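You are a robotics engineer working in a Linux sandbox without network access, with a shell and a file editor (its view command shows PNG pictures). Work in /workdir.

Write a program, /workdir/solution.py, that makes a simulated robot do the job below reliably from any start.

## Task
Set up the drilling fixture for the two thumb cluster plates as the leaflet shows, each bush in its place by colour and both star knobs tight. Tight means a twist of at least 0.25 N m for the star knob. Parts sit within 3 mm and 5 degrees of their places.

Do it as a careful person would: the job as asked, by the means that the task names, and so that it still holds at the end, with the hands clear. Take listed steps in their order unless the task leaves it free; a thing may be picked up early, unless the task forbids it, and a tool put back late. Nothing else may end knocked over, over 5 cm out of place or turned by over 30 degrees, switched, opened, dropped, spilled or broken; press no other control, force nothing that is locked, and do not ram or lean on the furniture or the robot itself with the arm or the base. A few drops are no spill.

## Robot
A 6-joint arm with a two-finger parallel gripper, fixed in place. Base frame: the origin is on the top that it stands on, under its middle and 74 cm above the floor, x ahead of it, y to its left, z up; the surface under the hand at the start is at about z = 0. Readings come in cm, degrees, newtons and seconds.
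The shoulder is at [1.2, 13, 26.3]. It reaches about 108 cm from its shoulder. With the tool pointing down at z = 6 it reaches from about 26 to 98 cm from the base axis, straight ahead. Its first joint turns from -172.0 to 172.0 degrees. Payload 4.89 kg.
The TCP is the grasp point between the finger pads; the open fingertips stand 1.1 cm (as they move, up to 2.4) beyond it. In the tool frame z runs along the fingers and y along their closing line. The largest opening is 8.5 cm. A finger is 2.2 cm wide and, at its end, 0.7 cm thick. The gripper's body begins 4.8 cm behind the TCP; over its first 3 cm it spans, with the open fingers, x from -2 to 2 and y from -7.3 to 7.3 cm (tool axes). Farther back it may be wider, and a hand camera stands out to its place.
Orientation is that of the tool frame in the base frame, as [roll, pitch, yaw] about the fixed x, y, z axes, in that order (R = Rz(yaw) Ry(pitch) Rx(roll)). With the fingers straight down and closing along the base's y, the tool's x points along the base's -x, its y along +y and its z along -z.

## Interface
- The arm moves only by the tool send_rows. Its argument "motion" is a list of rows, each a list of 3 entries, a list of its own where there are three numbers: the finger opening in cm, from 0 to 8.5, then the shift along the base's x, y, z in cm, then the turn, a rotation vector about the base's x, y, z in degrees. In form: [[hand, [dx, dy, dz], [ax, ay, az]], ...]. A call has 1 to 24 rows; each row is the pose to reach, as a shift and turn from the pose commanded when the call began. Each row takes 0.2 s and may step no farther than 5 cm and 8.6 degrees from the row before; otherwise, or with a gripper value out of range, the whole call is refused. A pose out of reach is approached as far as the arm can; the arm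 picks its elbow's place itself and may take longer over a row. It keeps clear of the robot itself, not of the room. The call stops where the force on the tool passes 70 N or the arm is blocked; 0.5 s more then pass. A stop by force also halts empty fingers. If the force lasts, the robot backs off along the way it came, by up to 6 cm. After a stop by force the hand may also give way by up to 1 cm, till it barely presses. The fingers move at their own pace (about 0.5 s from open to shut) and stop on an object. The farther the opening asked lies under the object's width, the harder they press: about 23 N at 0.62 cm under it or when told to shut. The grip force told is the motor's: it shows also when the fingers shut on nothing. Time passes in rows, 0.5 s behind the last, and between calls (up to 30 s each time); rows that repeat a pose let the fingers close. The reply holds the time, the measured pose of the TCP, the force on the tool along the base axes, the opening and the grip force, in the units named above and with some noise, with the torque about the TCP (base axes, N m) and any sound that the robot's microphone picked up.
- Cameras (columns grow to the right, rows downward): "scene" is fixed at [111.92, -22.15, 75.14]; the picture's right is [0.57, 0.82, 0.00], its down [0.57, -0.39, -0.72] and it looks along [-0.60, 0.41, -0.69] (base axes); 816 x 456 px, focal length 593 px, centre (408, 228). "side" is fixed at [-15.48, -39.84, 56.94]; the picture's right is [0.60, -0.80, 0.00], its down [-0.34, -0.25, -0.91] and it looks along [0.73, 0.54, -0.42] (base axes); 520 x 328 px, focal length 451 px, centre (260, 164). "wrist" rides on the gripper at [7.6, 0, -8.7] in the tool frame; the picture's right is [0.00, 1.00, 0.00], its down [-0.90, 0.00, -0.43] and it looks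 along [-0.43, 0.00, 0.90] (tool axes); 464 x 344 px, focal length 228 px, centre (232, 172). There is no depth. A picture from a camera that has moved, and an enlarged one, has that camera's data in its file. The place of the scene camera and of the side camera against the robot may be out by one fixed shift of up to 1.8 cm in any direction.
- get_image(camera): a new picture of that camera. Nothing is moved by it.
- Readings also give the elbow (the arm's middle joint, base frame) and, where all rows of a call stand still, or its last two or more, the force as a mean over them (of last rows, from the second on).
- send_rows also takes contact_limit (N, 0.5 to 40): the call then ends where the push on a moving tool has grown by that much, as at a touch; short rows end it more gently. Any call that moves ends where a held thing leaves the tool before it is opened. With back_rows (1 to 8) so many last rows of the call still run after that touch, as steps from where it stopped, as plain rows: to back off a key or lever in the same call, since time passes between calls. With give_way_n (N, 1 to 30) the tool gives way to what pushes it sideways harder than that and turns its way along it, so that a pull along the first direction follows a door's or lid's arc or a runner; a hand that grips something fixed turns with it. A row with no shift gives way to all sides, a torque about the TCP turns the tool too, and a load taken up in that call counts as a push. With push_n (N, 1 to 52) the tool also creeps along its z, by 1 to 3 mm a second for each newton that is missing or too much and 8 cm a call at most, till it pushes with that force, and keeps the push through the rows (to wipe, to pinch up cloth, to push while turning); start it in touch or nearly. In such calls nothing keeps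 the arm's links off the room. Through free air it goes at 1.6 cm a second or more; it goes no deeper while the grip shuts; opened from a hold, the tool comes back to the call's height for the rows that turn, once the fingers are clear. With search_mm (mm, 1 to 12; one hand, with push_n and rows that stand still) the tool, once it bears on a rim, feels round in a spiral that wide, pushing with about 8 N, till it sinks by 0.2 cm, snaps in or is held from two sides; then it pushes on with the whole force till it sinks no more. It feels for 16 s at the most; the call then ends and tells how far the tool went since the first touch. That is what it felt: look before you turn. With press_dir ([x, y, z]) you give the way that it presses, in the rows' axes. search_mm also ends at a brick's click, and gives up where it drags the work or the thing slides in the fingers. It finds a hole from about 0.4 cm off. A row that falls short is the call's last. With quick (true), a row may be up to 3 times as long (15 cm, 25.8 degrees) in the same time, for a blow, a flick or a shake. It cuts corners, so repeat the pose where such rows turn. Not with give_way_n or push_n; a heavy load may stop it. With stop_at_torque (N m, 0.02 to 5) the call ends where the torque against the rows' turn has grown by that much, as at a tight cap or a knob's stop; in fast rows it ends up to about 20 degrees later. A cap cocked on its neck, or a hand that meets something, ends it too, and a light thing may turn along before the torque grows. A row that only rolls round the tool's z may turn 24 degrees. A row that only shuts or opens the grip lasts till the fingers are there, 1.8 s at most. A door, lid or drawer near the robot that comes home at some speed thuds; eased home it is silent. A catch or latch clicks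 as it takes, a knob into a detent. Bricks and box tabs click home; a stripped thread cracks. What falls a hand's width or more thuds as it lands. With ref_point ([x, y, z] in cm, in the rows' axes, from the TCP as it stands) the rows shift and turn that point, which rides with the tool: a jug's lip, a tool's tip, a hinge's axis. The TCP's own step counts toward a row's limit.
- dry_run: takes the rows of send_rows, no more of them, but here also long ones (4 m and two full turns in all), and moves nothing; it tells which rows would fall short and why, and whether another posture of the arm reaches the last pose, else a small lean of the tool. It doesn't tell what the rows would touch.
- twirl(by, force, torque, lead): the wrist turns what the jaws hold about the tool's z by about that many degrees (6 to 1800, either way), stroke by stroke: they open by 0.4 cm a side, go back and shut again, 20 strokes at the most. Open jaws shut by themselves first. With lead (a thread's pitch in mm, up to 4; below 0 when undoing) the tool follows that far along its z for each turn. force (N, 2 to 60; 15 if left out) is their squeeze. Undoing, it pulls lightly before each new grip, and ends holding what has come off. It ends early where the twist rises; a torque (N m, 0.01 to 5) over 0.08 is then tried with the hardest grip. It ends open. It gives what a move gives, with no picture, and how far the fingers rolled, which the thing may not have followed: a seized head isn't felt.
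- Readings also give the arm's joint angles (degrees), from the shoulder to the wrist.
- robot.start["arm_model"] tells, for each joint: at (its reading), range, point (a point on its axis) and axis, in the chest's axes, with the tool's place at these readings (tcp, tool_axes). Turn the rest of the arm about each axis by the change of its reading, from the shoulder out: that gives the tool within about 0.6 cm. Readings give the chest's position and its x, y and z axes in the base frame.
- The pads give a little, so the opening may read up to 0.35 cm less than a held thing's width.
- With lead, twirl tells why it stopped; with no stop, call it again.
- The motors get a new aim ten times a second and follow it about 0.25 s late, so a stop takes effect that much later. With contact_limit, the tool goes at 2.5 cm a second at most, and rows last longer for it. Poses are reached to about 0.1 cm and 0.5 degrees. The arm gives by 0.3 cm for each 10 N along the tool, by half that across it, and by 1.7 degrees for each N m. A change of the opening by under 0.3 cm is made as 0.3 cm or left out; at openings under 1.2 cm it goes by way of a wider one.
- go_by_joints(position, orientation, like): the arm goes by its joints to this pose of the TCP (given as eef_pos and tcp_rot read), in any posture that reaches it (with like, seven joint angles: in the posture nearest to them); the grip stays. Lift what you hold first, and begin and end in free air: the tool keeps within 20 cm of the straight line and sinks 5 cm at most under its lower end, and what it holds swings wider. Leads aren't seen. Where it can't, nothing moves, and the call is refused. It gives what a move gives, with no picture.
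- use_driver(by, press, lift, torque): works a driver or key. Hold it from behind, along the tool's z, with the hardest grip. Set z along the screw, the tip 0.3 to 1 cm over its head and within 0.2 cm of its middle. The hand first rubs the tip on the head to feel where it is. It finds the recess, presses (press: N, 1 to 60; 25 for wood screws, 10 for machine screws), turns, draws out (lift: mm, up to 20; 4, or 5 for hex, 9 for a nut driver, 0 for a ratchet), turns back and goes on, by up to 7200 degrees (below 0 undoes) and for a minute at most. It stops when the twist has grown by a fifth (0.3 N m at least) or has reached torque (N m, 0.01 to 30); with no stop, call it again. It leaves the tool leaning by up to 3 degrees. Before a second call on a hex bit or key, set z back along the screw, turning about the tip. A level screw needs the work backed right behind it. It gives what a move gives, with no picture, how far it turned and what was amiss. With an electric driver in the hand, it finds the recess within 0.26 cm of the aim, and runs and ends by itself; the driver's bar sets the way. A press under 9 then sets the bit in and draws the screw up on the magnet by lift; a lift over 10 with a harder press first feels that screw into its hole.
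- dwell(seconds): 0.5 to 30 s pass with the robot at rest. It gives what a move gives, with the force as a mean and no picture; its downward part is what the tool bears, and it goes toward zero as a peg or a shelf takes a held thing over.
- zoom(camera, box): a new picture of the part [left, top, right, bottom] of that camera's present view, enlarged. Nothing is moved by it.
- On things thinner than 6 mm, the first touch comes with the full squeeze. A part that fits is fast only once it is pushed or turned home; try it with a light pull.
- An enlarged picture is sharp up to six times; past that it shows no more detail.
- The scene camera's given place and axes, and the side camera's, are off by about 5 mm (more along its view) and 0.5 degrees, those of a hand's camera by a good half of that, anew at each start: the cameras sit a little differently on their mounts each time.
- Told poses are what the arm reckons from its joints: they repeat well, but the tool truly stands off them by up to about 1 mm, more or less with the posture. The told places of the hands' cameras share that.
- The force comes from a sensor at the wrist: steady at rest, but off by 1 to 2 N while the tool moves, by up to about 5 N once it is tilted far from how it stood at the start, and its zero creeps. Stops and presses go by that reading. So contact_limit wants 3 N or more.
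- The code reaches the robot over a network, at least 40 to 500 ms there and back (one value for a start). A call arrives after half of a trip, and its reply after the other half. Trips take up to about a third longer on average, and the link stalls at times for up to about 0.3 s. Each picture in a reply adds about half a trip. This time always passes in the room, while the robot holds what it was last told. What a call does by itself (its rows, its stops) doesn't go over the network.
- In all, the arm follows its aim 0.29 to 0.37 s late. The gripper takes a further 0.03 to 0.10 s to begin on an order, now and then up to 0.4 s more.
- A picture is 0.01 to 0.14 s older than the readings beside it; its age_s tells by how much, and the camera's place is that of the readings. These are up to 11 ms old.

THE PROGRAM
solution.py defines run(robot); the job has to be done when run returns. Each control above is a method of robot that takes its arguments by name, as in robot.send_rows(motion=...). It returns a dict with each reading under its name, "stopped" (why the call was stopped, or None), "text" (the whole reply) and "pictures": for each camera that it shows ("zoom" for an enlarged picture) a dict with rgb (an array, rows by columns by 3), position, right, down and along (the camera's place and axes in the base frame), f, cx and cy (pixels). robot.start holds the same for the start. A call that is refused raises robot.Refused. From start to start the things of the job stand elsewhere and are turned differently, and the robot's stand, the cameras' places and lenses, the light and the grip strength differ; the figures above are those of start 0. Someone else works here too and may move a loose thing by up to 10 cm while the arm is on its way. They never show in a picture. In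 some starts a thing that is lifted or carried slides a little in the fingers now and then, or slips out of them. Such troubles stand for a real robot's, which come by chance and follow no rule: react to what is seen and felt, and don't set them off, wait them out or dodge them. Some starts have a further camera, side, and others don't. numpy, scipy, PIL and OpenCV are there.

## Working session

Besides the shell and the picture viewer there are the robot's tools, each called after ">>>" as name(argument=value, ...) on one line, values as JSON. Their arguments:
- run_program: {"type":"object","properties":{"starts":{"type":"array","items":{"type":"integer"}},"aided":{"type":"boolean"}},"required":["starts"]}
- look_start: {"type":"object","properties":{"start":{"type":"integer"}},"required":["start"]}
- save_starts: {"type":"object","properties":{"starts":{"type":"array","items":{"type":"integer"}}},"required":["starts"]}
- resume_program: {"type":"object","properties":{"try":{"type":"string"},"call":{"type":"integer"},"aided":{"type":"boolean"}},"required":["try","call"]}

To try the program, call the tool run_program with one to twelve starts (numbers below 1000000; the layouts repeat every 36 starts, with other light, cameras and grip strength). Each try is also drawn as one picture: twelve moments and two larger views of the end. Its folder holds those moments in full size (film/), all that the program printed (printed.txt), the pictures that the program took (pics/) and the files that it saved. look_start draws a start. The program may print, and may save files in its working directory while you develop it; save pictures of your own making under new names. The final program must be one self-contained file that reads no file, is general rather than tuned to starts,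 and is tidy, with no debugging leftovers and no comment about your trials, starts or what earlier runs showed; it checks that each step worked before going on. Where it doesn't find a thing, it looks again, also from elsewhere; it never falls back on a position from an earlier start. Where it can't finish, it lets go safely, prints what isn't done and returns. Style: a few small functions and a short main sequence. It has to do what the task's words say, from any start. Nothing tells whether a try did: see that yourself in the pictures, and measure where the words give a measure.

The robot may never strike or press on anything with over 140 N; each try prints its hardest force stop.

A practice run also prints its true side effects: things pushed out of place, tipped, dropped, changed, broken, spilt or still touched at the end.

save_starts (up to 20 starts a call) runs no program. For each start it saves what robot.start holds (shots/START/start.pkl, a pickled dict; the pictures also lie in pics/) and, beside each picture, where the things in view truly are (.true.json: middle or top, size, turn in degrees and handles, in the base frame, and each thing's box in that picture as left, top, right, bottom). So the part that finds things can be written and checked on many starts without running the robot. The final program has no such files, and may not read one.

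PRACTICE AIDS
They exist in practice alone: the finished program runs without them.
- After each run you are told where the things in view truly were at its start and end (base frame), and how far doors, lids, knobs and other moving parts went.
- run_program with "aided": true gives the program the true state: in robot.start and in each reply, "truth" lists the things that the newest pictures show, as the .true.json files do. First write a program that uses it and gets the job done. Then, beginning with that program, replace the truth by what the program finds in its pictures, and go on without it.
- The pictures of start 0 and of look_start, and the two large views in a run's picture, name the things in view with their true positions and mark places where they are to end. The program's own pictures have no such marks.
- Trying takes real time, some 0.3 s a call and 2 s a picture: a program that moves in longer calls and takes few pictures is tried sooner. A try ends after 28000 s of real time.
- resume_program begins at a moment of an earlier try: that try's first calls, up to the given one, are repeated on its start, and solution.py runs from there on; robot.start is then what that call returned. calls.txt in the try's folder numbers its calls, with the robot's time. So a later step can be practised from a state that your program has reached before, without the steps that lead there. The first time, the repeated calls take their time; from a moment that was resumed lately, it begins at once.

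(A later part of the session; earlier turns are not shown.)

```bash
cd /workdir; cat dev/p5_bench.py dev/p6_plan.py
```

```text
# ---------------------------------------------------------------- what stands on the bench

VIEW_HEIGHT = 1.2
PROPPED = [(tilt, 0) for tilt in (-38, -26, -14, 14, 26, 38)]       # a long part with one end up
WORK_AREA = np.array([(-40.0, -36.0), (42.0, 34.0)])
ROBOT_BODY = surface([(oblong(26.0, 34.7, 0.1, 2.5, -4.15, 0.6), 6.5, 10),
                      (ring(10.0, *SHOULDER[:2]), 10, 34)], 1.0)
EASEL_HALF, EASEL_RISE = 21.2, np.array([0, 15.5, 27.0])
EASEL = sheet((-EASEL_HALF - 0.4, 0, 0), (2 * EASEL_HALF + 0.8, 0, 0), EASEL_RISE)
BEYOND_BENCH = np.vstack([sheet((49, -10, 0), (0, 50, 0), (0, 0, 28), 1.5),
                          sheet((-60, 40.5, 0), (120, 0, 0), (0, 0, 60), 2.0)])


def find_easel(view):
    """The middle of the leaflet's foot: paper behind it, bare bench before and beside it."""
    grid = np.stack(np.meshgrid(np.arange(-25, 25.01, 1 / view.scale),
                                np.arange(-5, 5.01, 1 / view.scale)), -1)
    best = (0.0, None)
    for yaw in range(-8, 9):
        u, v = np.moveaxis(grid @ frame(yaw=yaw)[:2, :2], -1, 0)
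        paper = (abs(u) < EASEL_HALF) & (v > 0) & (v < 1.2)
        bare = (abs(u) < EASEL_HALF + 2) & (abs(v) < 1.2) & ~paper
        score = sum(cv2.filter2D(view.classes[colour], -1, (mask / mask.sum()).astype(np.float32))
                    for colour, mask in (("grey", paper), ("bench", bare))) / 2
        score[:int(view.size[1] / 2 + 8 * view.scale)] = 0
        if score.max() > best[0]:
            cell = np.unravel_index(score.argmax(), score.shape)[::-1]
            best = score.max(), view.pose @ frame(*apply(inv(view.pose), view.points(cell)), yaw)
    return best[1] if best[0] > 0.7 else None


class Bench:
    """The fixture, the leaflet's easel, the rack, the plates' stand, and the parts.

    stray: the part that has last left the hand, at the pose where it is thought to be
    failed_grasps: the styles of grasp that have not worked in the present step
    """

    def __init__(self, camera, fixture):
        self.camera, self.fixture = camera, fixture
        self.easel = self.rack = self.map = self.stray = None
        self.loose, self.fitted, self.slots, self.failed_grasps = [], [], [], set()

    def obstacles(self, without=None):
        parts = [p for p in self.loose + self.fitted + [self.stray] if p not in (None, without)]
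        points = [ROBOT_BODY, apply(self.fixture, BEYOND_BENCH), apply(self.fixture, BASE.skin)]
        points += [apply(self.easel, EASEL)] if self.easel is not None else []
        points += [apply(self.rack, RACK.skin)] if self.rack is not None else []
        points += [apply(slot, PLATE_STAND) for slot in self.slots]
        return np.vstack(points + [apply(p.pose, p.kind.skin) for p in parts])

    def forget(self, part):
        self.loose, self.stray = [p for p in self.loose if p is not part], None

    def lies_under(self, points):
        spots = apply(inv(self.fixture), points)[..., :2]
        return ((WORK_AREA[0] < spots) & (spots < WORK_AREA[1])).all()

    def in_work_area(self, point, picture):
        """Whether a sighting lies on the bench, and not on the leaflet or the platform."""
        ray = point + np.linspace(0, 0.7, 50)[:, None] * (picture.eye - point)
        u, v, z = apply(inv(self.easel), ray).T
        on_leaflet = (abs(u) < EASEL_HALF) & (v * EASEL_RISE[2] > z * EASEL_RISE[1])
        on_platform = (ray[:, 0] < 15.5) & (abs(ray[:, 1] + 4.2) < 17.4) & (ray[:, 2] < 10)
        return self.lies_under(point) and not on_leaflet.any() and not on_platform.any()

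    def on_rack(self, point):
        return self.rack is not None and covers(Part(RACK, self.rack), point)

    def supports(self, kind, point):
        """The heights at which a part's foot may be here."""
        if self.on_rack(point):
            return [FOOT_ON_RACK.get(kind, RACK.height)]
        return [1.4, 0.0] if kind is PLATE else [0.0]

    def identify(self, kind, spot, picture):
        """The best pose for a part that was sighted at this spot, and how well it fits."""
        point, yaw = spot[:3, 3], bearing(spot[:, 0])
        turns = {1: (0, 180), 6: (0, 20, 40)}.get(kind.order, (0,))
        poses = [stance(kind, picture.shifted(point, z + kind.height), z, yaw + turn)
                 for z in self.supports(kind, point) for turn in turns]
        fits = [fit(kind, pose, [picture], span=0.6) for pose in poses]
        if max(share for _, share in fits) < 0.8:
            point = picture.shifted(point, kind.radius)
            fits += [fit(kind, stance(kind, point, 0, yaw, rest), [picture], span=0.6)
                     for rest in kind.rests for yaw in range(0, 360, 30)]
        return max(fits, key=lambda result: result[1] - 0.08 * (tilt_of(result[0]) > 10))

    def find_rack(self, view):
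        guesses = [(at_height(spot, 0), picture) for _, spot, picture in sightings(view, RACK, 0.7)]
        guesses += [(self.rack, p) for p in view.pictures if self.rack is not None]
        for guess, picture in guesses:
            pose, share = fit(RACK, guess, [picture], span=0.8)
            if share > 0.75:
                self.rack = pose
                return

    def standing_pins(self, view):
        for x, y in RACK_SPOTS if self.rack is not None else []:
            pin = Part(PIN, self.rack @ frame(x, y, FOOT_ON_RACK[PIN]))
            picture, top = view.picture_at(pin.middle), apply(pin.pose, [0, 0, PIN.height])
            if picture and view.share("grey", picture.shifted(top, VIEW_HEIGHT), 0.2) > 0.25:
                yield Part(PIN, pin.pose, fit(PIN, pin.pose, [picture], (0.3, 0.3, 0, 0, 0, 0))[1])

    def sighted_parts(self, view):
        """The loose parts in a top view. Of small ones at one spot, the best fit counts."""
        found = [Part(BASE, self.fixture)]
        for kind in KINDS[:-1]:
            for score, spot, picture in sightings(view, kind):
                point = spot[:3, 3]
                rivals = [part for part in found if covers(part, point)]
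                is_rack = kind is BOARD and self.on_rack(point)
                if is_rack or any(rival.kind.radius > 1.5 for rival in rivals):
                    continue
                if self.in_work_area(point, picture):
                    part = Part(kind, *self.identify(kind, spot, picture))
                    if part.share > max([1.2 - score] + [rival.share for rival in rivals]):
                        found = [other for other in found if other not in rivals] + [part]
        return found[1:] + [pin for pin in self.standing_pins(view)
                            if not any(covers(part, pin.middle) for part in found)]

    def update(self, view):
        """Takes in what a top view shows, and returns the loose parts in it."""
        self.find_rack(view)
        found = self.sighted_parts(view)
        self.loose = found + [old for old in self.loose
                              if not view.shows(apply(old.pose, old.kind.hull))
                              and not any(covers(new, old.middle) for new in found)]
        for part in found:
            if self.stray and self.stray.kind is part.kind and covers(part, self.stray.middle):
                self.stray = None
            on_stand = part.kind is PLATE and part.pose[2, 3] > 1
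            is_new = len(self.slots) < 2 and all(apart(part.pose, slot) > 7 for slot in self.slots)
            if on_stand and is_new:
                self.slots.append(part.pose)
        return found

    def resting_points(self, kind, point):
        """Points all round this one, at the heights where something could bear such a part."""
        step = 0.6 if kind.radius > 5 else 0.3
        grid = np.array(list(product(np.arange(-10, 10.1, step), repeat=2))) + point[:2]
        known = self.obstacles(without=self.stray)
        known = known[(abs(known[:, :2] - point[:2]) < 19).all(1) & (known[:, 2] < 7)]

        def cells(spots):
            return tuple(np.round((spots[:, :2] - point[:2]) / 0.3).astype(int).T + 64)
        heights = np.zeros((128, 128), np.float32)
        np.maximum.at(heights, cells(known), known[:, 2])
        levels = [cv2.dilate(heights, np.ones((size, size)))[cells(grid)]
                  for size in (2, int(kind.radius / 0.2))]
        levels += [0 * levels[0], (levels[0] + levels[1]) / 2][:1 + (kind.radius > 3)]
        points = np.unique(np.vstack([np.c_[grid, z.round(1)] for z in levels]), axis=0)
        return points[~self.is_taken(kind, points + kind.middle)]

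    def is_taken(self, kind, points):
        """Whether a known part of about this size has its middle there."""
        middles = [part.middle for part in self.loose + self.fitted
                   if abs(part.kind.radius / kind.radius - 1) < 0.2]
        return (length(points[..., None, :] - np.reshape(middles, (-1, 3))) < 0.9).any(-1)

    def search(self, kind, point, pictures):
        """A part near this point that is none of those known, however it lies; or None."""
        evidence = [Evidence(picture, kind, self.camera.bench) for picture in pictures]
        supports = self.resting_points(kind, point)
        poses = rough_poses(kind, [(0, 0), *kind.rests], evidence, supports)
        if kind.radius > 3:
            poses += rough_poses(kind, PROPPED, evidence, supports[supports[:, 2] < 3.2], 8)
        results = [refine(kind, pose, evidence, may_tilt)
                   for pose, may_tilt in product(poses, (False, True))]
        results = [(part, merit) for part, merit in results
                   if part.share > 0.5 and not self.is_taken(kind, part.middle)
                   and any(self.in_work_area(part.middle, picture) for picture in pictures)]
        part, merit = max(results, key=lambda result: result[1], default=(None, 0))
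        return part if merit > 0.85 else None

    def odd_spots(self, kind):
        """Places in the map with something of this part's size that is not known."""
        view = self.map
        _, _, stats, centres = cv2.connectedComponentsWithStats(
            (view.seen - view.classes["bench"] > 0.5).astype(np.uint8))
        size = kind.half[0] * max(kind.half[1], kind.height) * view.scale ** 2
        areas = stats[:, cv2.CC_STAT_AREA] / size
        return [spot for spot in view.points(centres[(areas > 0.8) & (areas < 10)])
                if self.in_work_area(spot, view.picture_at(spot) or view.pictures[0])
                and all(length((spot - part.middle)[:2]) > 2.5 for part in self.loose)]


def covers(part, point):
    """Whether a point lies within a part's outline, as seen from above."""
    offset = apply(inv(frame(*part.middle, bearing(part.pose[:, 0]))), point)[:2]
    return (abs(offset) < part.kind.half + 0.3).all()


# ---------------------------------------------------------------- planning

HAND_BOXES = np.array([[(-3.9, 0, -16.0), (3.9, 3.9, -8.5)],          # body
                       [(-5.5, 0, -12.2), (-3.0, 1.9, -7.3)],         # its connector
                       [(3.0, 0, -13.5), (9.9, 2.4, -8.0)],           # camera
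                       [(-5.0, 0, -31.0), (5.0, 5.0, -16.0)]])        # wrist
GAPS = (0.6, 0.3)                       # between a pad and the part as the hand comes and goes
MOST_SLANT = 50.0                       # of the tool, from straight down
LIFT = 2.0
SAG = 0.2                               # the slope that a carried part may take without harm
HOOK_OPENING = 3.7                      # at which the fingertips fit two key holes of a plate

# A route rises, and at either end it may draw in or swing aside about the arm's first joint.
EXITS = [(0, 0), (10, 0), (20, 0), (0, -7), (0, 7)]
DETOURS = sorted(product((0, 1.5, 3.2, 5, 8, 12, 18, 26), EXITS + [(4, 0)], EXITS),
                 key=lambda d: d[0] + sum(inward / 3 + 2 * abs(swing) for inward, swing in d[1:]))


def hand_boxes(opening):
    return np.vstack([finger_boxes(opening), HAND_BOXES])


def clearance(pose, boxes, points, upward=1.0):
    """The least gap from boxes, mirrored in y, to the points and the bench. A box that is square
    about z stands for a cylinder. Gaps along the boxes' z count `upward` times."""
    middles, halves = boxes.mean(1), np.ptp(boxes, axis=1) / 2
    up = pose[2, :3]
    lowest = pose[2, 3] + middles @ (up[0], -abs(up[1]), up[2]) - halves @ abs(up)
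    x, y, z = apply(inv(pose), points).T[:, None]
    (mx, my, mz), (hx, hy, hz) = middles.T[..., None], halves.T[..., None]
    aside = np.maximum(abs(x - mx) - hx, abs(abs(y) - my) - hy)
    is_round = np.isclose(halves[:, 0], 2 * halves[:, 1]) & np.isclose(middles[:, 1], halves[:, 1])
    aside[is_round] = np.hypot(x, y) - hx[is_round]
    gaps = np.maximum(aside, (abs(z - mz) - hz) * upward)
    return min(lowest.min() * upward, gaps.min(initial=9.0))


def near(points, pose, radius):
    return points[length(points[:, :2] - pose[:2, 3]) < radius + 0.8 * points[:, 2]]


def is_allowed(tool, spare=0.5):
    """Whether the robot will go there: it keeps its open hand off its own body."""
    return in_reach(tool, spare) and clearance(
        raised(tool, 9), hand_boxes(MAX_OPENING), near(ROBOT_BODY, tool, 9) + (0, 0, 9)) > spare


class Grasp:
    """A pose of the tool in a part's frame, and how poor a hold it gives."""

    def __init__(self, kind, side, lean, slide, depth):
        (spin, self.width, half), (bottom, top) = side, kind.flank
        middle = frame(yaw=spin) @ frame(slide, 0, (bottom + top) / 2, 0, lean)
        tips = middle @ DOWN @ frame(z=depth)
        self.style, self.tool = (side, lean, slide), tips @ frame(z=-tip_reach(self.width))
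        along = np.clip(slide + np.linspace(-0.9, 0.9, 7), -half, half)
        flank = np.array(np.meshgrid(along, 0, np.linspace(bottom, top, 14))).reshape(3, -1).T
        x, _, z = apply(inv(tips) @ frame(yaw=spin), flank).T
        self.hold = np.mean((abs(x) < 1.0) & (z < 0))
        self.cost = 0.7 * abs(slide) + 5 * (1 - self.hold) + 0.5 * abs(depth)
        # A thin part is let go this far over its seat, for the fingertips stand out below it.
        lowest = apply(tips, [(-1.1, 0, 0), (1.1, 0, 0)])[:, 2].min()
        self.drop = max(0.0, 0.15 - lowest) if not kind.rests else 0.0
        # Pads that meet a strap a little askew roll it into line with themselves.
        rolls = (0, -6, 6) if kind is STRAP and spin == 0 else (0,)
        self.rolls = [twist(kind.middle, (roll, 0, 0)) @ frame(*-kind.middle) for roll in rolls]


@cache
def grasps(kind):
    leans = range(-180, 180, 6) if kind.rests else range(-48, 49, 6)
    depths = np.arange(np.ptp(kind.flank) / 2 + 0.02, -1.0 if kind.rests else -0.4, -0.12)
    slides = range(-5, 6) if kind.radius > 5 else np.linspace(-0.9, 0.9, 5)
    slides = (-2, -1.2, -0.6, 0, 0.6, 1.2, 2) if kind is STRAP else slides
    options = [Grasp(kind, *choice) for choice in product(kind.sides, leans, slides, depths)]
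    return [grasp for grasp in options if grasp.hold > 0.33]


def turned(pose, order):
    """All the poses that are the same as this one by an order of symmetry (0: round)."""
    return np.array([pose @ frame(yaw=yaw) for yaw in range(0, 360, 360 // order if order else 15)])


def awkwardness(poses, grasp):
    """For each pose of a part: the cost of a slanting tool, of pads that are not level with each
    other, and of a camera that hangs low."""
    ahead, aside, along, height = (poses[:, 2] @ grasp.tool).T
    slant = np.degrees(np.arccos(np.clip(-along, -1, 1)))
    cost = slant / 30 + 8 * abs(aside) + 0.3 * np.maximum(0, 8 - (height + 9.9 * ahead - 8 * along))
    return np.where((slant < MOST_SLANT) & (abs(aside) < 0.55), cost, np.inf)


class Access:
    """How the hand gets at a part that has this pose: the tool's pose and the fingers' opening."""

    def __init__(self, pose, grasp, points, least_cost):
        self.pose, self.tool, self.cost = pose, pose @ grasp.tool, np.inf
        self.style, self.width, self.hold = grasp.style, grasp.width, grasp.hold
        tools = self.tool, raised(self.tool, LIFT)
        if in_reach(raised(self.tool, 8)) and all(map(is_allowed, tools)):
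            shut = clearance(self.tool, finger_boxes(grasp.width), points, 2.5)
            for gap in GAPS if shut > 0.2 else ():
                opening = grasp.width + 2 * gap
                room = min(shut, *(clearance(t, hand_boxes(opening), points, 2.5) for t in tools))
                cost = least_cost + 6 * max(0.0, 0.55 - room) + 2 * (GAPS[0] - gap)
                if room > 0.2 and cost < self.cost:
                    self.cost, self.opening = cost, opening


def best_access(poses, grasp, points):
    costs, best = awkwardness(poses, grasp), None
    for i in np.flatnonzero(costs < 9):
        costs[i] += abs(posture(poses[i] @ grasp.tool)[2]) / 300
    for i in np.argsort(costs):
        if costs[i] >= (best.cost if best else 9):
            break
        access = Access(poses[i], grasp, points, costs[i])
        best = access if access.cost < (best.cost if best else np.inf) else best
    return best


def ways(points, part, goals, choice, ceiling):
    """Yields (grasp, access to take the part, access to leave it at a goal), the best first."""
    origins = turned(part.pose, part.kind.order)
    here, there = near(points, part.pose, 11), near(points, goals[0], 11)
    queue = [(grasp.cost + awkwardness(origins, grasp).min() + awkwardness(goals, grasp).min(),
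              i, (grasp,)) for i, grasp in enumerate(choice)]
    heapq.heapify(queue)
    while queue and queue[0][0] < ceiling:
        _, i, (grasp, *accesses) = heapq.heappop(queue)
        if accesses:
            yield grasp, *accesses
            continue
        take = best_access(np.vstack([origins @ roll for roll in grasp.rolls]), grasp, here)
        leave = take and best_access(raised(goals, grasp.drop), grasp, there)
        if leave:
            heapq.heappush(queue, (grasp.cost + take.cost + leave.cost, i, (grasp, take, leave)))


class Load:
    """A part in the hand: its pose in the tool's frame, and how it was taken."""

    def __init__(self, kind, pose, take):
        self.kind, self.pose, self.take = kind, pose, take


def plan(arm, bench, part, goals, height, straight=False, ceiling=13.0):
    """The best way to take a part and bring it down from this height to one of the goals,
    that the arm can follow: (access to take it, access to leave it), or None."""
    choice = [grasp for grasp in grasps(part.kind) if grasp.style[1] == 0 or not straight]
    points, tried = bench.obstacles(without=part), set(bench.failed_grasps)
    for grasp, take, leave in ways(points, part, goals, choice, ceiling):
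        if grasp.style not in tried:
            tried.add(grasp.style)
            load, lifted = Load(part.kind, inv(grasp.tool), take), raised(take.tool, LIFT)
            over_part, over_goal = hover(take.tool, part), raised(leave.tool, height)
            come = next(routes(bench.obstacles(), arm.pose, over_part, take.opening), None)
            carry = come and next(routes(points, lifted, over_goal, take.width, load), None)
            if carry and arm.can_follow(*come, take.tool, lifted, *carry, leave.tool):
                return take, leave
        if len(tried - bench.failed_grasps) > 15:
            break
    return None


def hover(tool, part, margin=1.0):
    """The tool's pose, drawn up along its pads till the fingertips are clear of the part."""
    up = unit(np.array([0, 0, 1]) - tool[2, 1] * tool[:3, 1])
    return frame(*up * (min(part.span, 2 * part.kind.height + 1) + margin)) @ tool


def routes(points, start, goal, opening, load=None):
    """Yields lists of poses that lead up, across and down to the goal, clear of these points."""
    boxes = hand_boxes(opening)

    def room(tool, sag=0.0):
        close = near(points, tool, 16)
        gap = clearance(tool, boxes, close) if is_allowed(tool, 0.2) else -9.0
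        if load is None:
            return gap
        low = (-load.kind.half[0], 0, -sag * load.kind.radius)
        box = np.array([[low, (*load.kind.half, load.kind.height)]])
        return min(gap, clearance(tool @ load.pose, box, close))

    def is_clear(poses, margin, sag=0.0):
        return all(room(tool, sag) > margin for tool in rows_through(poses, 1.5, 9.0))

    @cache
    def ascent(from_goal, rise, inward, swing):
        tool = goal if from_goal else start
        swung = frame(*SHOULDER, swing) @ frame(*-SHOULDER) @ tool
        top = at_height(swung, max(start[2, 3], goal[2, 3]) + rise)
        poses = [tool, drawn_in(swung, inward), drawn_in(top, inward)]
        return poses if is_clear(poses, min(1.0, room(tool) - 0.15)) else None
    for rise, leave, come in DETOURS:
        down = ascent(True, rise, *come)
        up = down and ascent(False, rise, *leave)
        if up and is_clear([up[-1], down[-1]], 1.0, SAG):
            poses = up + down[::-1]
            yield [b for a, b in zip(poses, poses[1:]) if not is_same(a, b)] or [goal]


def drawn_in(tool, distance):
    """The same pose, this much nearer to the middle of the arm's reach, or more if need be."""
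    way = (tool[:3, 3] - SHOULDER) * (1, 1, 0)
    way = unit(way) * 55 - way
    poses = [frame(*(unit(way) * min(d, length(way)))) @ tool for d in range(distance, 40, 2)]
    return next((pose for pose in poses if is_allowed(pose)), tool)


def free_spots(bench, part, others):
    """Places on the bare bench, within easy reach, where a part can be set down."""
    bare = (bench.map.classes["bench"] > 0.5).astype(np.uint8)
    room = cv2.distanceTransform(bare, cv2.DIST_L2, 5) / bench.map.scale
    spots = bench.map.points(np.argwhere(room > 4)[::7, ::-1]) * (1, 1, 0)
    outward = (spots - SHOULDER)[:, :2]
    spots = spots[(abs(length(outward) - 56) < 18) & (bearing(outward.T) > POST_HEADING + 18)]
    gaps = others.query(spots[:, :2])[0]
    detour = length(spots - part.middle) + length(spots - bench.fixture[:3, 3])
    cost = detour + 20 * np.maximum(0, 11 - gaps)
    cost[gaps < part.kind.half[1] + 2] = np.inf
    for _ in range(4):
        if cost.min(initial=np.inf) < np.inf:
            spot = spots[cost.argmin()]
            cost[length(spots - spot) < 8] = np.inf
            yield spot


def waysides(bench, part, goals):
    """Yields sets of poses in which a part could be set down so that it is better to take."""
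    kind, points = part.kind, bench.obstacles(without=part)
    others = cKDTree(points[:, :2])
    plain = [grasp for grasp in grasps(kind) if grasp.style[1:] == (0, 0)]

    def is_handy(pose):
        return (others.query(apply(pose, kind.skin)[:, :2])[0].min() > 1.0 and
                (kind.order != 1 or next(ways(points, Part(kind, pose), goals, plain, 7.0), None)))
    rests = [(0, 0)] + [rest for rest in kind.rests if rest[0] < min(100, tilt_of(part.pose) + 10)]
    spots = [part.middle] if kind.order == 1 and part.middle[2] < 0.8 else []
    spots += free_spots(bench, part, others)
    for spot, rest in product(spots, rests[::-1] if kind is PIN else rests):
        swivels = [frame(*spot, turn) @ frame(*-spot) for turn in (-6, 6)]
        for fall in (0, 0.7) if rest[0] == 90 or kind is STRAP else (0,):
            poses = [stance(kind, spot, fall, yaw, rest) for yaw in range(0, 360, 15)]
            poses = [pose for pose in poses if all(is_handy(swivel @ pose) for swivel in swivels)]
            if poses:
                yield np.array(poses)


class Stroke:
    """A level move of the leaning fingertips' lower edge, from this place by a shift."""

    def __init__(self, edge, lean, turn, shift, opening):
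        tips = edge @ frame(pitch=lean) @ frame(-1.1 if lean else 0, yaw=turn) @ DOWN
        self.first, self.opening = tips @ frame(z=-tip_reach(opening)), opening
        self.last = frame(*shift) @ self.first

    def has_room(self, points, part):
        boxes = hand_boxes(self.opening)
        return all(is_allowed(tool) and clearance(tool, boxes[1:], points) > 0.3
                   and clearance(tool, boxes[:1], points, 4.0) > 0.3
                   for tool in rows_through([hover(self.first, part), self.first, self.last], 2))


def hookings(plate, aside):
    """Strokes that slide a plate sideways, with the corners of the fingertips in two key holes."""
    edge = plate.pose @ frame(*np.mean(KEY_HOLES[1::2], axis=0), 0, 90 * np.sign(aside))
    edge = at_height(edge, max(0.1, plate.pose[2, 3] - 0.15))
    return [Stroke(edge, lean, turn, edge[:3, 0] * abs(aside), HOOK_OPENING)
            for lean, turn in product((42, 48, 36, 54), (0, 180))]


def along_stand(bench, plate):
    """Yields strokes that slide a plate to the slot of its stand that is farther from the robot."""
    slot = max(bench.slots, key=lambda pose: apart(pose, frame(*SHOULDER)))
    along, aside, _ = apply(inv(plate.pose), slot[:3, 3])
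    is_free = not any(covers(part, slot[:3, 3]) for part in bench.loose if part is not plate)
    for share in (1, 0.8, 0.6) if is_free and 2 < abs(aside) < 11 and abs(along) < 2 else ():
        yield from hookings(plate, aside * share)


def out_of_corner(bench, part):
    """Yields strokes that slide a part, past everything, to where there is room to take it."""
    points, skin = bench.obstacles(without=part), apply(part.pose, part.kind.skin)
    others, foot = cKDTree(points[points[:, 2] > skin[:, 2].min() + 0.2]), skin[:, 2].min()
    upright = [grasp for grasp in grasps(part.kind) if grasp.style[1] % 30 == 0]
    for distance, yaw in product((2.5, 6, 12), range(0, 360, 30)):
        course = frame(*part.middle[:2], max(foot, 0) + 0.1, bearing(part.pose[:, 0]) + yaw)
        shift = course[:3, 0] * distance
        touches = [np.sum(others.query(skin + shift * share)[0] < 0.4)
                   for share in np.linspace(0, 1, 13)]
        slid = Part(part.kind, frame(*shift) @ part.pose)
        if max(touches) > touches[0] or not bench.lies_under(skin + shift):
            continue
        if next(ways(points, slid, turned(slid.pose, 1), upright, 9.0), None):
            if part.kind is PLATE and yaw % 180 == 90 and tilt_of(part.pose) < 8:
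                yield from hookings(part, distance * np.sign(180 - yaw))
            x, y, _ = apply(inv(course), skin).T
            for gap, lean, toward in product((1.6, 2.6), (0, 20), range(0, 360, 90)):
                edge = course @ frame(x[abs(y) < 1.3].min() - gap, yaw=toward)
                for turn in (0, 180):
                    stroke = Stroke(edge, lean, turn, shift * (1 + (gap - 1) / distance), 0.0)
                    if clearance(stroke.first, hand_boxes(0.0), skin, 4.0) > 0.3:
                        yield stroke
```

```bash
cd /workdir; cat dev/p1_arm.py dev/p3_parts.py
```

```text
"""Sets up the drilling fixture for the two thumb cluster plates, as its leaflet shows.

Lengths are in cm, angles in degrees, poses are 4x4 matrices. The fixture's frame has x along
the base, y toward the leaflet and z = 0 on the bench. A part's frame lies under its middle.
"""
import heapq
import re
from functools import cache
from itertools import islice, product

import cv2
import numpy as np
from scipy.ndimage import map_coordinates
from scipy.optimize import least_squares
from scipy.spatial import cKDTree
from scipy.spatial.transform import Rotation


class Trouble(Exception):
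    """A step did not work."""


class Impasse(Trouble):
    """A step cannot be done, however often it is tried."""


# ---------------------------------------------------------------- geometry

def frame(x=0.0, y=0.0, z=0.0, yaw=0.0, pitch=0.0):
    a, b = np.radians([yaw, pitch])
    ca, sa, cb, sb = np.cos(a), np.sin(a), np.cos(b), np.sin(b)
    return np.array([[ca * cb, -sa, ca * sb, x], [sa * cb, ca, sa * sb, y],
                     [-sb, 0, cb, z], [0, 0, 0, 1.0]])


def twist(shift, turn):
    pose = np.eye(4)
    pose[:3, :3] = Rotation.from_rotvec(turn, degrees=True).as_matrix()
    pose[:3, 3] = shift
    return pose


def turn_of(pose):
    return Rotation.from_matrix(pose[:3, :3]).as_rotvec(degrees=True)


def inv(pose):
    return np.linalg.inv(pose)


def apply(pose, points):
    return np.asarray(points, float) @ pose[:3, :3].T + pose[:3, 3]


def raised(pose, height):
    return frame(z=height) @ pose


def at_height(pose, z):
    return raised(pose, z - pose[2, 3])


def length(vectors):
    return np.linalg.norm(vectors, axis=-1)


def unit(vectors):
    return vectors / np.maximum(length(vectors), 1e-9)[..., None]


def wrap(angle, period=360.0):
    return (angle + period / 2) % period - period / 2


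def bearing(vector):
    return np.degrees(np.arctan2(vector[1], vector[0]))


def apart(a, b):
    return length(a[:2, 3] - b[:2, 3])


def tilt_of(pose):
    return np.degrees(np.arccos(np.clip(pose[2, 2], -1, 1)))


# ---------------------------------------------------------------- the arm

DOWN = np.diag([-1.0, 1.0, -1.0, 1.0])
SHOULDER = np.array([6.0, 0.0, 26.3])
UPPER_ARM, FOREARM, WRIST_ASIDE, WRIST_LINK, HAND_LENGTH = 42.5, 39.2, 13.35, 10.0, 24.2
CAMERA_MOUNT = np.array([[0, -0.9028, -0.4301, 7.644], [1, 0, 0, 0.0],
                         [0, -0.4301, 0.9028, -8.6], [0, 0, 0, 1]])
MAX_OPENING = 8.5
POST_HEADING = -105.0       # turned farther, the arm meets the post on its platform


def tip_reach(opening):
    """How far the fingertips stand beyond the TCP."""
    return np.interp(opening, [0, 1, 2, 3, 4, 5.6, 7, 8.5],
                     [2.39, 2.42, 2.41, 2.36, 2.23, 1.97, 1.61, 1.09])


def posture(tool):
    """The arm's heading, its stretch from shoulder to wrist, and the last joint's angle."""
    wrist = tool[:3, 3] - HAND_LENGTH * tool[:3, 2] - SHOULDER
    aside = np.degrees(np.arcsin(min(1.0, WRIST_ASIDE / length(wrist[:2]))))
    heading = bearing(wrist) - aside
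    ahead, left = frame(yaw=heading)[:3, :2].T
    link = unit(np.cross(left, tool[:3, 2]))
    joint = wrist + WRIST_LINK * link
    roll = bearing([tool[:3, 1] @ np.cross(tool[:3, 2], link), -tool[:3, 1] @ link])
    return heading, np.hypot(joint @ ahead, joint[2]), roll


def in_reach(tool, spare=0.5):
    heading, stretch, roll = posture(tool)
    longest = UPPER_ARM + FOREARM - spare
    return heading > POST_HEADING and 15.3 < stretch < longest and abs(roll) < 170


def coordinates(tool):
    """Position, lean and yaw; the yaw is counted on so that the last joint stays in range."""
    axis = np.cross([0, 0, -1.0], tool[:3, 2])
    lean = unit(axis) * tilt_of(tool @ DOWN)
    yaw = bearing((twist(np.zeros(3), -lean) @ tool @ DOWN)[:, 0])
    heading, _, roll = posture(tool)
    return np.r_[tool[:3, 3], lean, heading - roll + wrap(yaw - heading + roll)]


def from_coordinates(c):
    return twist(c[:3], c[3:6]) @ frame(yaw=c[6]) @ DOWN


def is_same(a, b):
    return length(a[:3, 3] - b[:3, 3]) < 0.15 and length(turn_of(a @ inv(b))) < 0.5


def rows_through(poses, step, turn=8.2):
    """Poses at most one row apart, from the first of these through the others."""
    rows = []
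    for a, b in zip(poses, poses[1:]):
        a, b = coordinates(a), coordinates(b)
        d = b - a
        count = int(max(length(d[:3]) / step, (length(d[3:6]) + abs(d[6])) / turn)) + 1
        rows += [from_coordinates(a + d * (i + 1) / count) for i in range(count)]
    return rows


class Arm:
    """Moves the arm by absolute poses, and keeps its latest readings and what it holds."""

    def __init__(self, robot):
        self.robot, self.load = robot, None
        self.read(robot.start)
        self.opening = min(MAX_OPENING, self.width)

    def read(self, reply):
        turn = Rotation.from_euler("xyz", reply["tcp_rot"], degrees=True)
        self.pose = twist(reply["eef_pos"], turn.as_rotvec(degrees=True))
        self.width, self.text = reply["gripper_width"], reply.get("text", "")
        return reply.get("stopped")

    def motion(self, poses):
        """The rows for these poses; their turns run on past half a circle without a jump."""
        rows, last = [], np.zeros(3)
        for pose in poses:
            turn = turn_of(pose @ inv(self.pose))
            last = min((turn, turn - 360 * unit(turn)), key=lambda t: length(t - last))
            rows.append([float(self.opening), (pose - self.pose)[:3, 3].tolist(), last.tolist()])
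        return rows

    def call(self, control, **arguments):
        try:
            return self.read(control(**arguments))
        except self.robot.Refused as refusal:
            raise Trouble(f"the robot refused ({refusal})") from refusal

    def send(self, rows, **options):
        return self.call(self.robot.send_rows, motion=self.motion(rows), **options)

    def twirl(self, turn, torque):
        """Turns a knob along its thread; returns how far down that has taken it."""
        lead = PITCH_MM if turn > 0 else -PITCH_MM
        self.call(self.robot.twirl, by=turn, force=14, torque=torque, lead=lead)
        rolled = re.search(r"fingers rolled: (-?[\d.]+)", self.text)
        return float(rolled[1]) / 360 * PITCH_MM / 10 if rolled else 0.0

    def glide(self, goal, step, **options):
        """Goes straight to a pose; returns why it stopped on the way, if it did."""
        for _ in range(8):
            rows = rows_through([self.pose, goal], step)
            batch = rows[:20] if len(rows) > 22 else rows + rows[-1:]
            stopped = self.send(batch, **options)
            if stopped or "out of reach" in self.text:
                return stopped or "out of reach"
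            if len(rows) <= 22:
                return None
        return "no headway"

    def move(self, goal, step=4.8):
        stopped = self.glide(goal, step)
        if stopped:
            raise Trouble(f"a move was stopped ({stopped})")

    def grip(self, opening):
        self.opening = min(MAX_OPENING, opening)
        self.send([self.pose] * 2)

    def can_follow(self, *poses):
        """Asks the robot whether it gets through these poses."""
        rows = rows_through([self.pose, *poses], 60.0, 60.0)
        try:
            return "fall short" not in self.robot.dry_run(motion=self.motion(rows))["text"]
        except self.robot.Refused:
            return False


# ---------------------------------------------------------------- the parts

def ring(radius, x=0.0, y=0.0):
    angles = np.linspace(0, 2 * np.pi, 48 if np.max(radius) > 0.7 else 24, endpoint=False)
    return np.c_[x + radius * np.cos(angles), y + radius * np.sin(angles)]


def oblong(long, wide, corner, x=0.0, y=0.0, spacing=0.25):
    """The outline of a rectangle with round corners, anticlockwise."""
    points = []
    for i, (sx, sy) in enumerate([(1, 1), (-1, 1), (-1, -1), (1, -1)]):
        angles = np.radians(90 * i + np.linspace(0, 90, 5))
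        points += list(np.c_[sx * (long / 2 - corner) + corner * np.cos(angles),
                             sy * (wide / 2 - corner) + corner * np.sin(angles)])
    points = np.array(points + points[:1])
    run = np.r_[0, np.cumsum(length(np.diff(points, axis=0)))]
    at = np.linspace(0, run[-1], int(run[-1] / spacing), endpoint=False)
    return np.c_[x + np.interp(at, run, points[:, 0]), y + np.interp(at, run, points[:, 1])]


def star():
    angles = np.arange(0, 360, 3.0)
    radius = np.interp(abs(wrap(angles, 60)), [9, 12, 15, 18, 21, 24, 30],
                       [2.0, 1.965, 1.865, 1.755, 1.686, 1.641, 1.611])
    return radius[:, None] * np.c_[np.cos(np.radians(angles)), np.sin(np.radians(angles))]


def surface(solids, spacing=0.35):
    """Points all over the walls and tops of some upright prisms."""
    points = []
    for outline, bottom, top in solids:
        for z in np.linspace(bottom, top, int((top - bottom) / 0.6) + 2):
            points += [(x, y, z) for x, y in outline]
        polygon = outline.astype(np.float32)
        grid = product(*(np.arange(a, b, spacing) for a, b in zip(outline.min(0), outline.max(0))))
        points += [(x, y, top) for x, y in grid if cv2.pointPolygonTest(polygon, (x, y), False) > 0]
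    return np.array(points)


def sheet(corner, side, other_side, spacing=0.7):
    """Points all over a parallelogram."""
    u, v = (np.linspace(0, 1, int(length(np.array(s)) / spacing) + 2) for s in (side, other_side))
    return corner + np.array(list(product(u, v))) @ np.array([side, other_side])


class Kind:
    """A kind of part: stacked prisms (outline, bottom, top) and the holes in its top face.

    order: the order of its symmetry about z, 0 for a round part
    sides: how it can be gripped: the fingers' turn, their opening, the side's half length
    flank: the heights between which the pads should bear
    rests: its other ways of lying, as its tilt and its turn about its own axis
    """

    def __init__(self, name, colour, solids, holes, order, sides=(), flank=None, rests=()):
        self.name, self.colour, self.solids, self.holes = name, colour, solids, holes
        self.order, self.sides, self.flank, self.rests = order, sides, flank, rests
        self.height = solids[-1][2]
        self.middle = np.array([0, 0, self.height / 2])
        self.outline = max((s[0] for s in solids), key=lambda o: length(o).max())
        self.half, self.radius = self.outline.max(0), length(self.outline).max()
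        self.hull = np.vstack([np.c_[o, np.full(len(o), z)] for o, *zs in solids for z in zs])
        self.skin = surface(solids)
        self.marks = [(hole, self.height) for hole in holes]
        self.core = np.array([(0.75 * x, 0.75 * y, (bottom + top) / 2)
                              for o, bottom, top in solids for x, y in o[::len(o) // 8]])


class Part:
    """A part at a pose, and the share of its edges that a picture showed there."""

    def __init__(self, kind, pose, share=1.0):
        self.kind, self.pose, self.share = kind, pose, share
        self.middle = apply(pose, kind.middle)
        self.span = np.ptp(apply(pose, kind.hull)[:, 2])


def stance(kind, spot, support, yaw, rest=(0, 0)):
    """The pose of a part that rests at this height, with its middle over the spot."""
    pose = frame(yaw=yaw, pitch=rest[0]) @ frame(yaw=rest[1])
    low = apply(pose, kind.hull)[:, 2].min() if rest[0] else 0
    return frame(*(spot[:2] - apply(pose, kind.middle)[:2]), support - low) @ pose


PIN_HOLES = [(-5.6, 1.4), (5.4, -1.3)]
GOLD_HOLES = [(-3.6, -1.3), (3.0, 1.3)]
BLACK_HOLES = [(-1.4, 1.3), (0.8, -1.3)]
KEY_HOLES = [(-3.5, 1.0), (-1.4, -0.9), (0.8, 1.0), (3.0, -0.9), (5.5, 1.2)]
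STUDS = [(-9.8, 0.0), (9.8, 0.0)]
RACK_SPOTS = list(product((-6, -2, 2, 6), (-2.2, 2.2)))
BASE_TOP, STUD_TOP, PIN_TOP, PITCH_MM = 1.7, 6.8, 5.2, 1.25
KNOB_TORQUE = 0.4

BASE = Kind("fixture base", "grey", [(oblong(27.2, 9.6, 0.5), 0, BASE_TOP)],
            [ring(0.53, *p) for p in PIN_HOLES], 1)
BASE.marks += [(ring(0.31, *p), STUD_TOP) for p in STUDS]
BASE.skin = surface(BASE.solids + [(ring(0.4, *p), BASE_TOP, STUD_TOP) for p in STUDS]
                    + [(oblong(1.5, 3.2, 0.1, x, 0), BASE_TOP, 4.9) for x in (-12.4, 12.4)]
                    + [(ring(0.7, *p), BASE_TOP, 2.3) for p in product((-12.3, 12.3), (-3.6, 3.6))])
RACK = Kind("rack", "wood", [(oblong(16.0, 8.4, 0.5), 0, 1.4)], [], 2)
PLATE_STAND = surface([(oblong(1.2, 9.0, 0.1, x, 0), -1.4, 0) for x in (-4.5, 4.5)])

LONG_SIDES = [(0, 5.6, 7), (180, 5.6, 7)]
PIN = Kind("locating pin", "grey", [(ring(0.5), 0.15, 4.3), (ring(0.35), 4.79, 4.8)], [],
           0, [(0, 1.0, 0)], (2.6, 4.2), [(90, 0)])
BOARD = Kind("backing board", "wood", [(oblong(15.6, 5.6, 0.05), 0, 0.9)],
             [ring(0.54, *p) for p in PIN_HOLES], 1, LONG_SIDES, (0, 0.9))
PLATE = Kind("thumb cluster plate", "grey", [(oblong(15.6, 5.6, 0.8), 0, 0.3)],
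             [ring(0.54, *p) for p in PIN_HOLES] + [oblong(1.4, 1.4, 0.02, *p) for p in KEY_HOLES],
             1, LONG_SIDES, (-0.25, 0.3))
TEMPLATE = Kind("drill template", "red", [(oblong(15.6, 5.6, 0.4), 0, 1.0)],
                [ring(0.54, *p) for p in PIN_HOLES]
                + [ring(0.62, *p) for p in GOLD_HOLES + BLACK_HOLES], 1, LONG_SIDES, (0, 1.0))
BUSH_BODY = [(ring(0.56), 0.1, 1.0), (ring(0.975), 1.0, 1.9)]
BUSH_GRIP = 0, [(0, 1.95, 0)], (0.85, 1.9), [(63, 0), (90, 0), (180, 0)]
GOLD_BUSH = Kind("gold bush", "gold", BUSH_BODY, [ring(0.39)], *BUSH_GRIP)
BLACK_BUSH = Kind("black bush", "dark", BUSH_BODY, [ring(0.29)], *BUSH_GRIP)
STRAP = Kind("clamp strap", "dark", [(oblong(6.4, 2.2, 0.3, spacing=0.2), 0, 1.0)], [ring(0.49)],
             2, [(0, 2.2, 2.8), (90, 6.4, 0.8)], (0, 1.0), [(90, 90)])
WASHER = Kind("clamp washer", "grey", [(ring(1.115), 0, 0.4)], [ring(0.485)],
              0, [(0, 2.25, 0)], (-0.2, 0.4))
KNOB = Kind("star knob", "yellow", [(ring(1.1), 0, 1.3), (star(), 1.3, 2.6)], [],
            6, [(0, 3.75, 0.72), (30, 4.0, 0.3)], (1.2, 2.6), [(59, 30), (90, 30), (180, 0)])
KINDS = [TEMPLATE, BOARD, PLATE, KNOB, STRAP, GOLD_BUSH, BLACK_BUSH, WASHER, PIN]
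FOOT_ON_RACK = {PIN: 0.6, GOLD_BUSH: 0.6, BLACK_BUSH: 0.6, WASHER: 2.0}

# The leaflet's steps: the part, the places, its foot's height there, and the height of the
# pin, stud or rim that its foot meets on the way down.
LEAFLET = [(PIN, PIN_HOLES, 0.4, 1.8),
           (BOARD, [(0, 0)], 1.8, PIN_TOP),
           (PLATE, [(0, 0)], 2.7, PIN_TOP),
           (PLATE, [(0, 0)], 3.0, PIN_TOP),
           (TEMPLATE, [(0, 0)], 3.3, PIN_TOP),
           (GOLD_BUSH, GOLD_HOLES, 3.4, 4.3),
           (BLACK_BUSH, BLACK_HOLES, 3.4, 4.3),
           (STRAP, STUDS, 4.3, STUD_TOP),
           (WASHER, STUDS, 5.3, STUD_TOP),
           (KNOB, STUDS, 5.7, STUD_TOP)]
```

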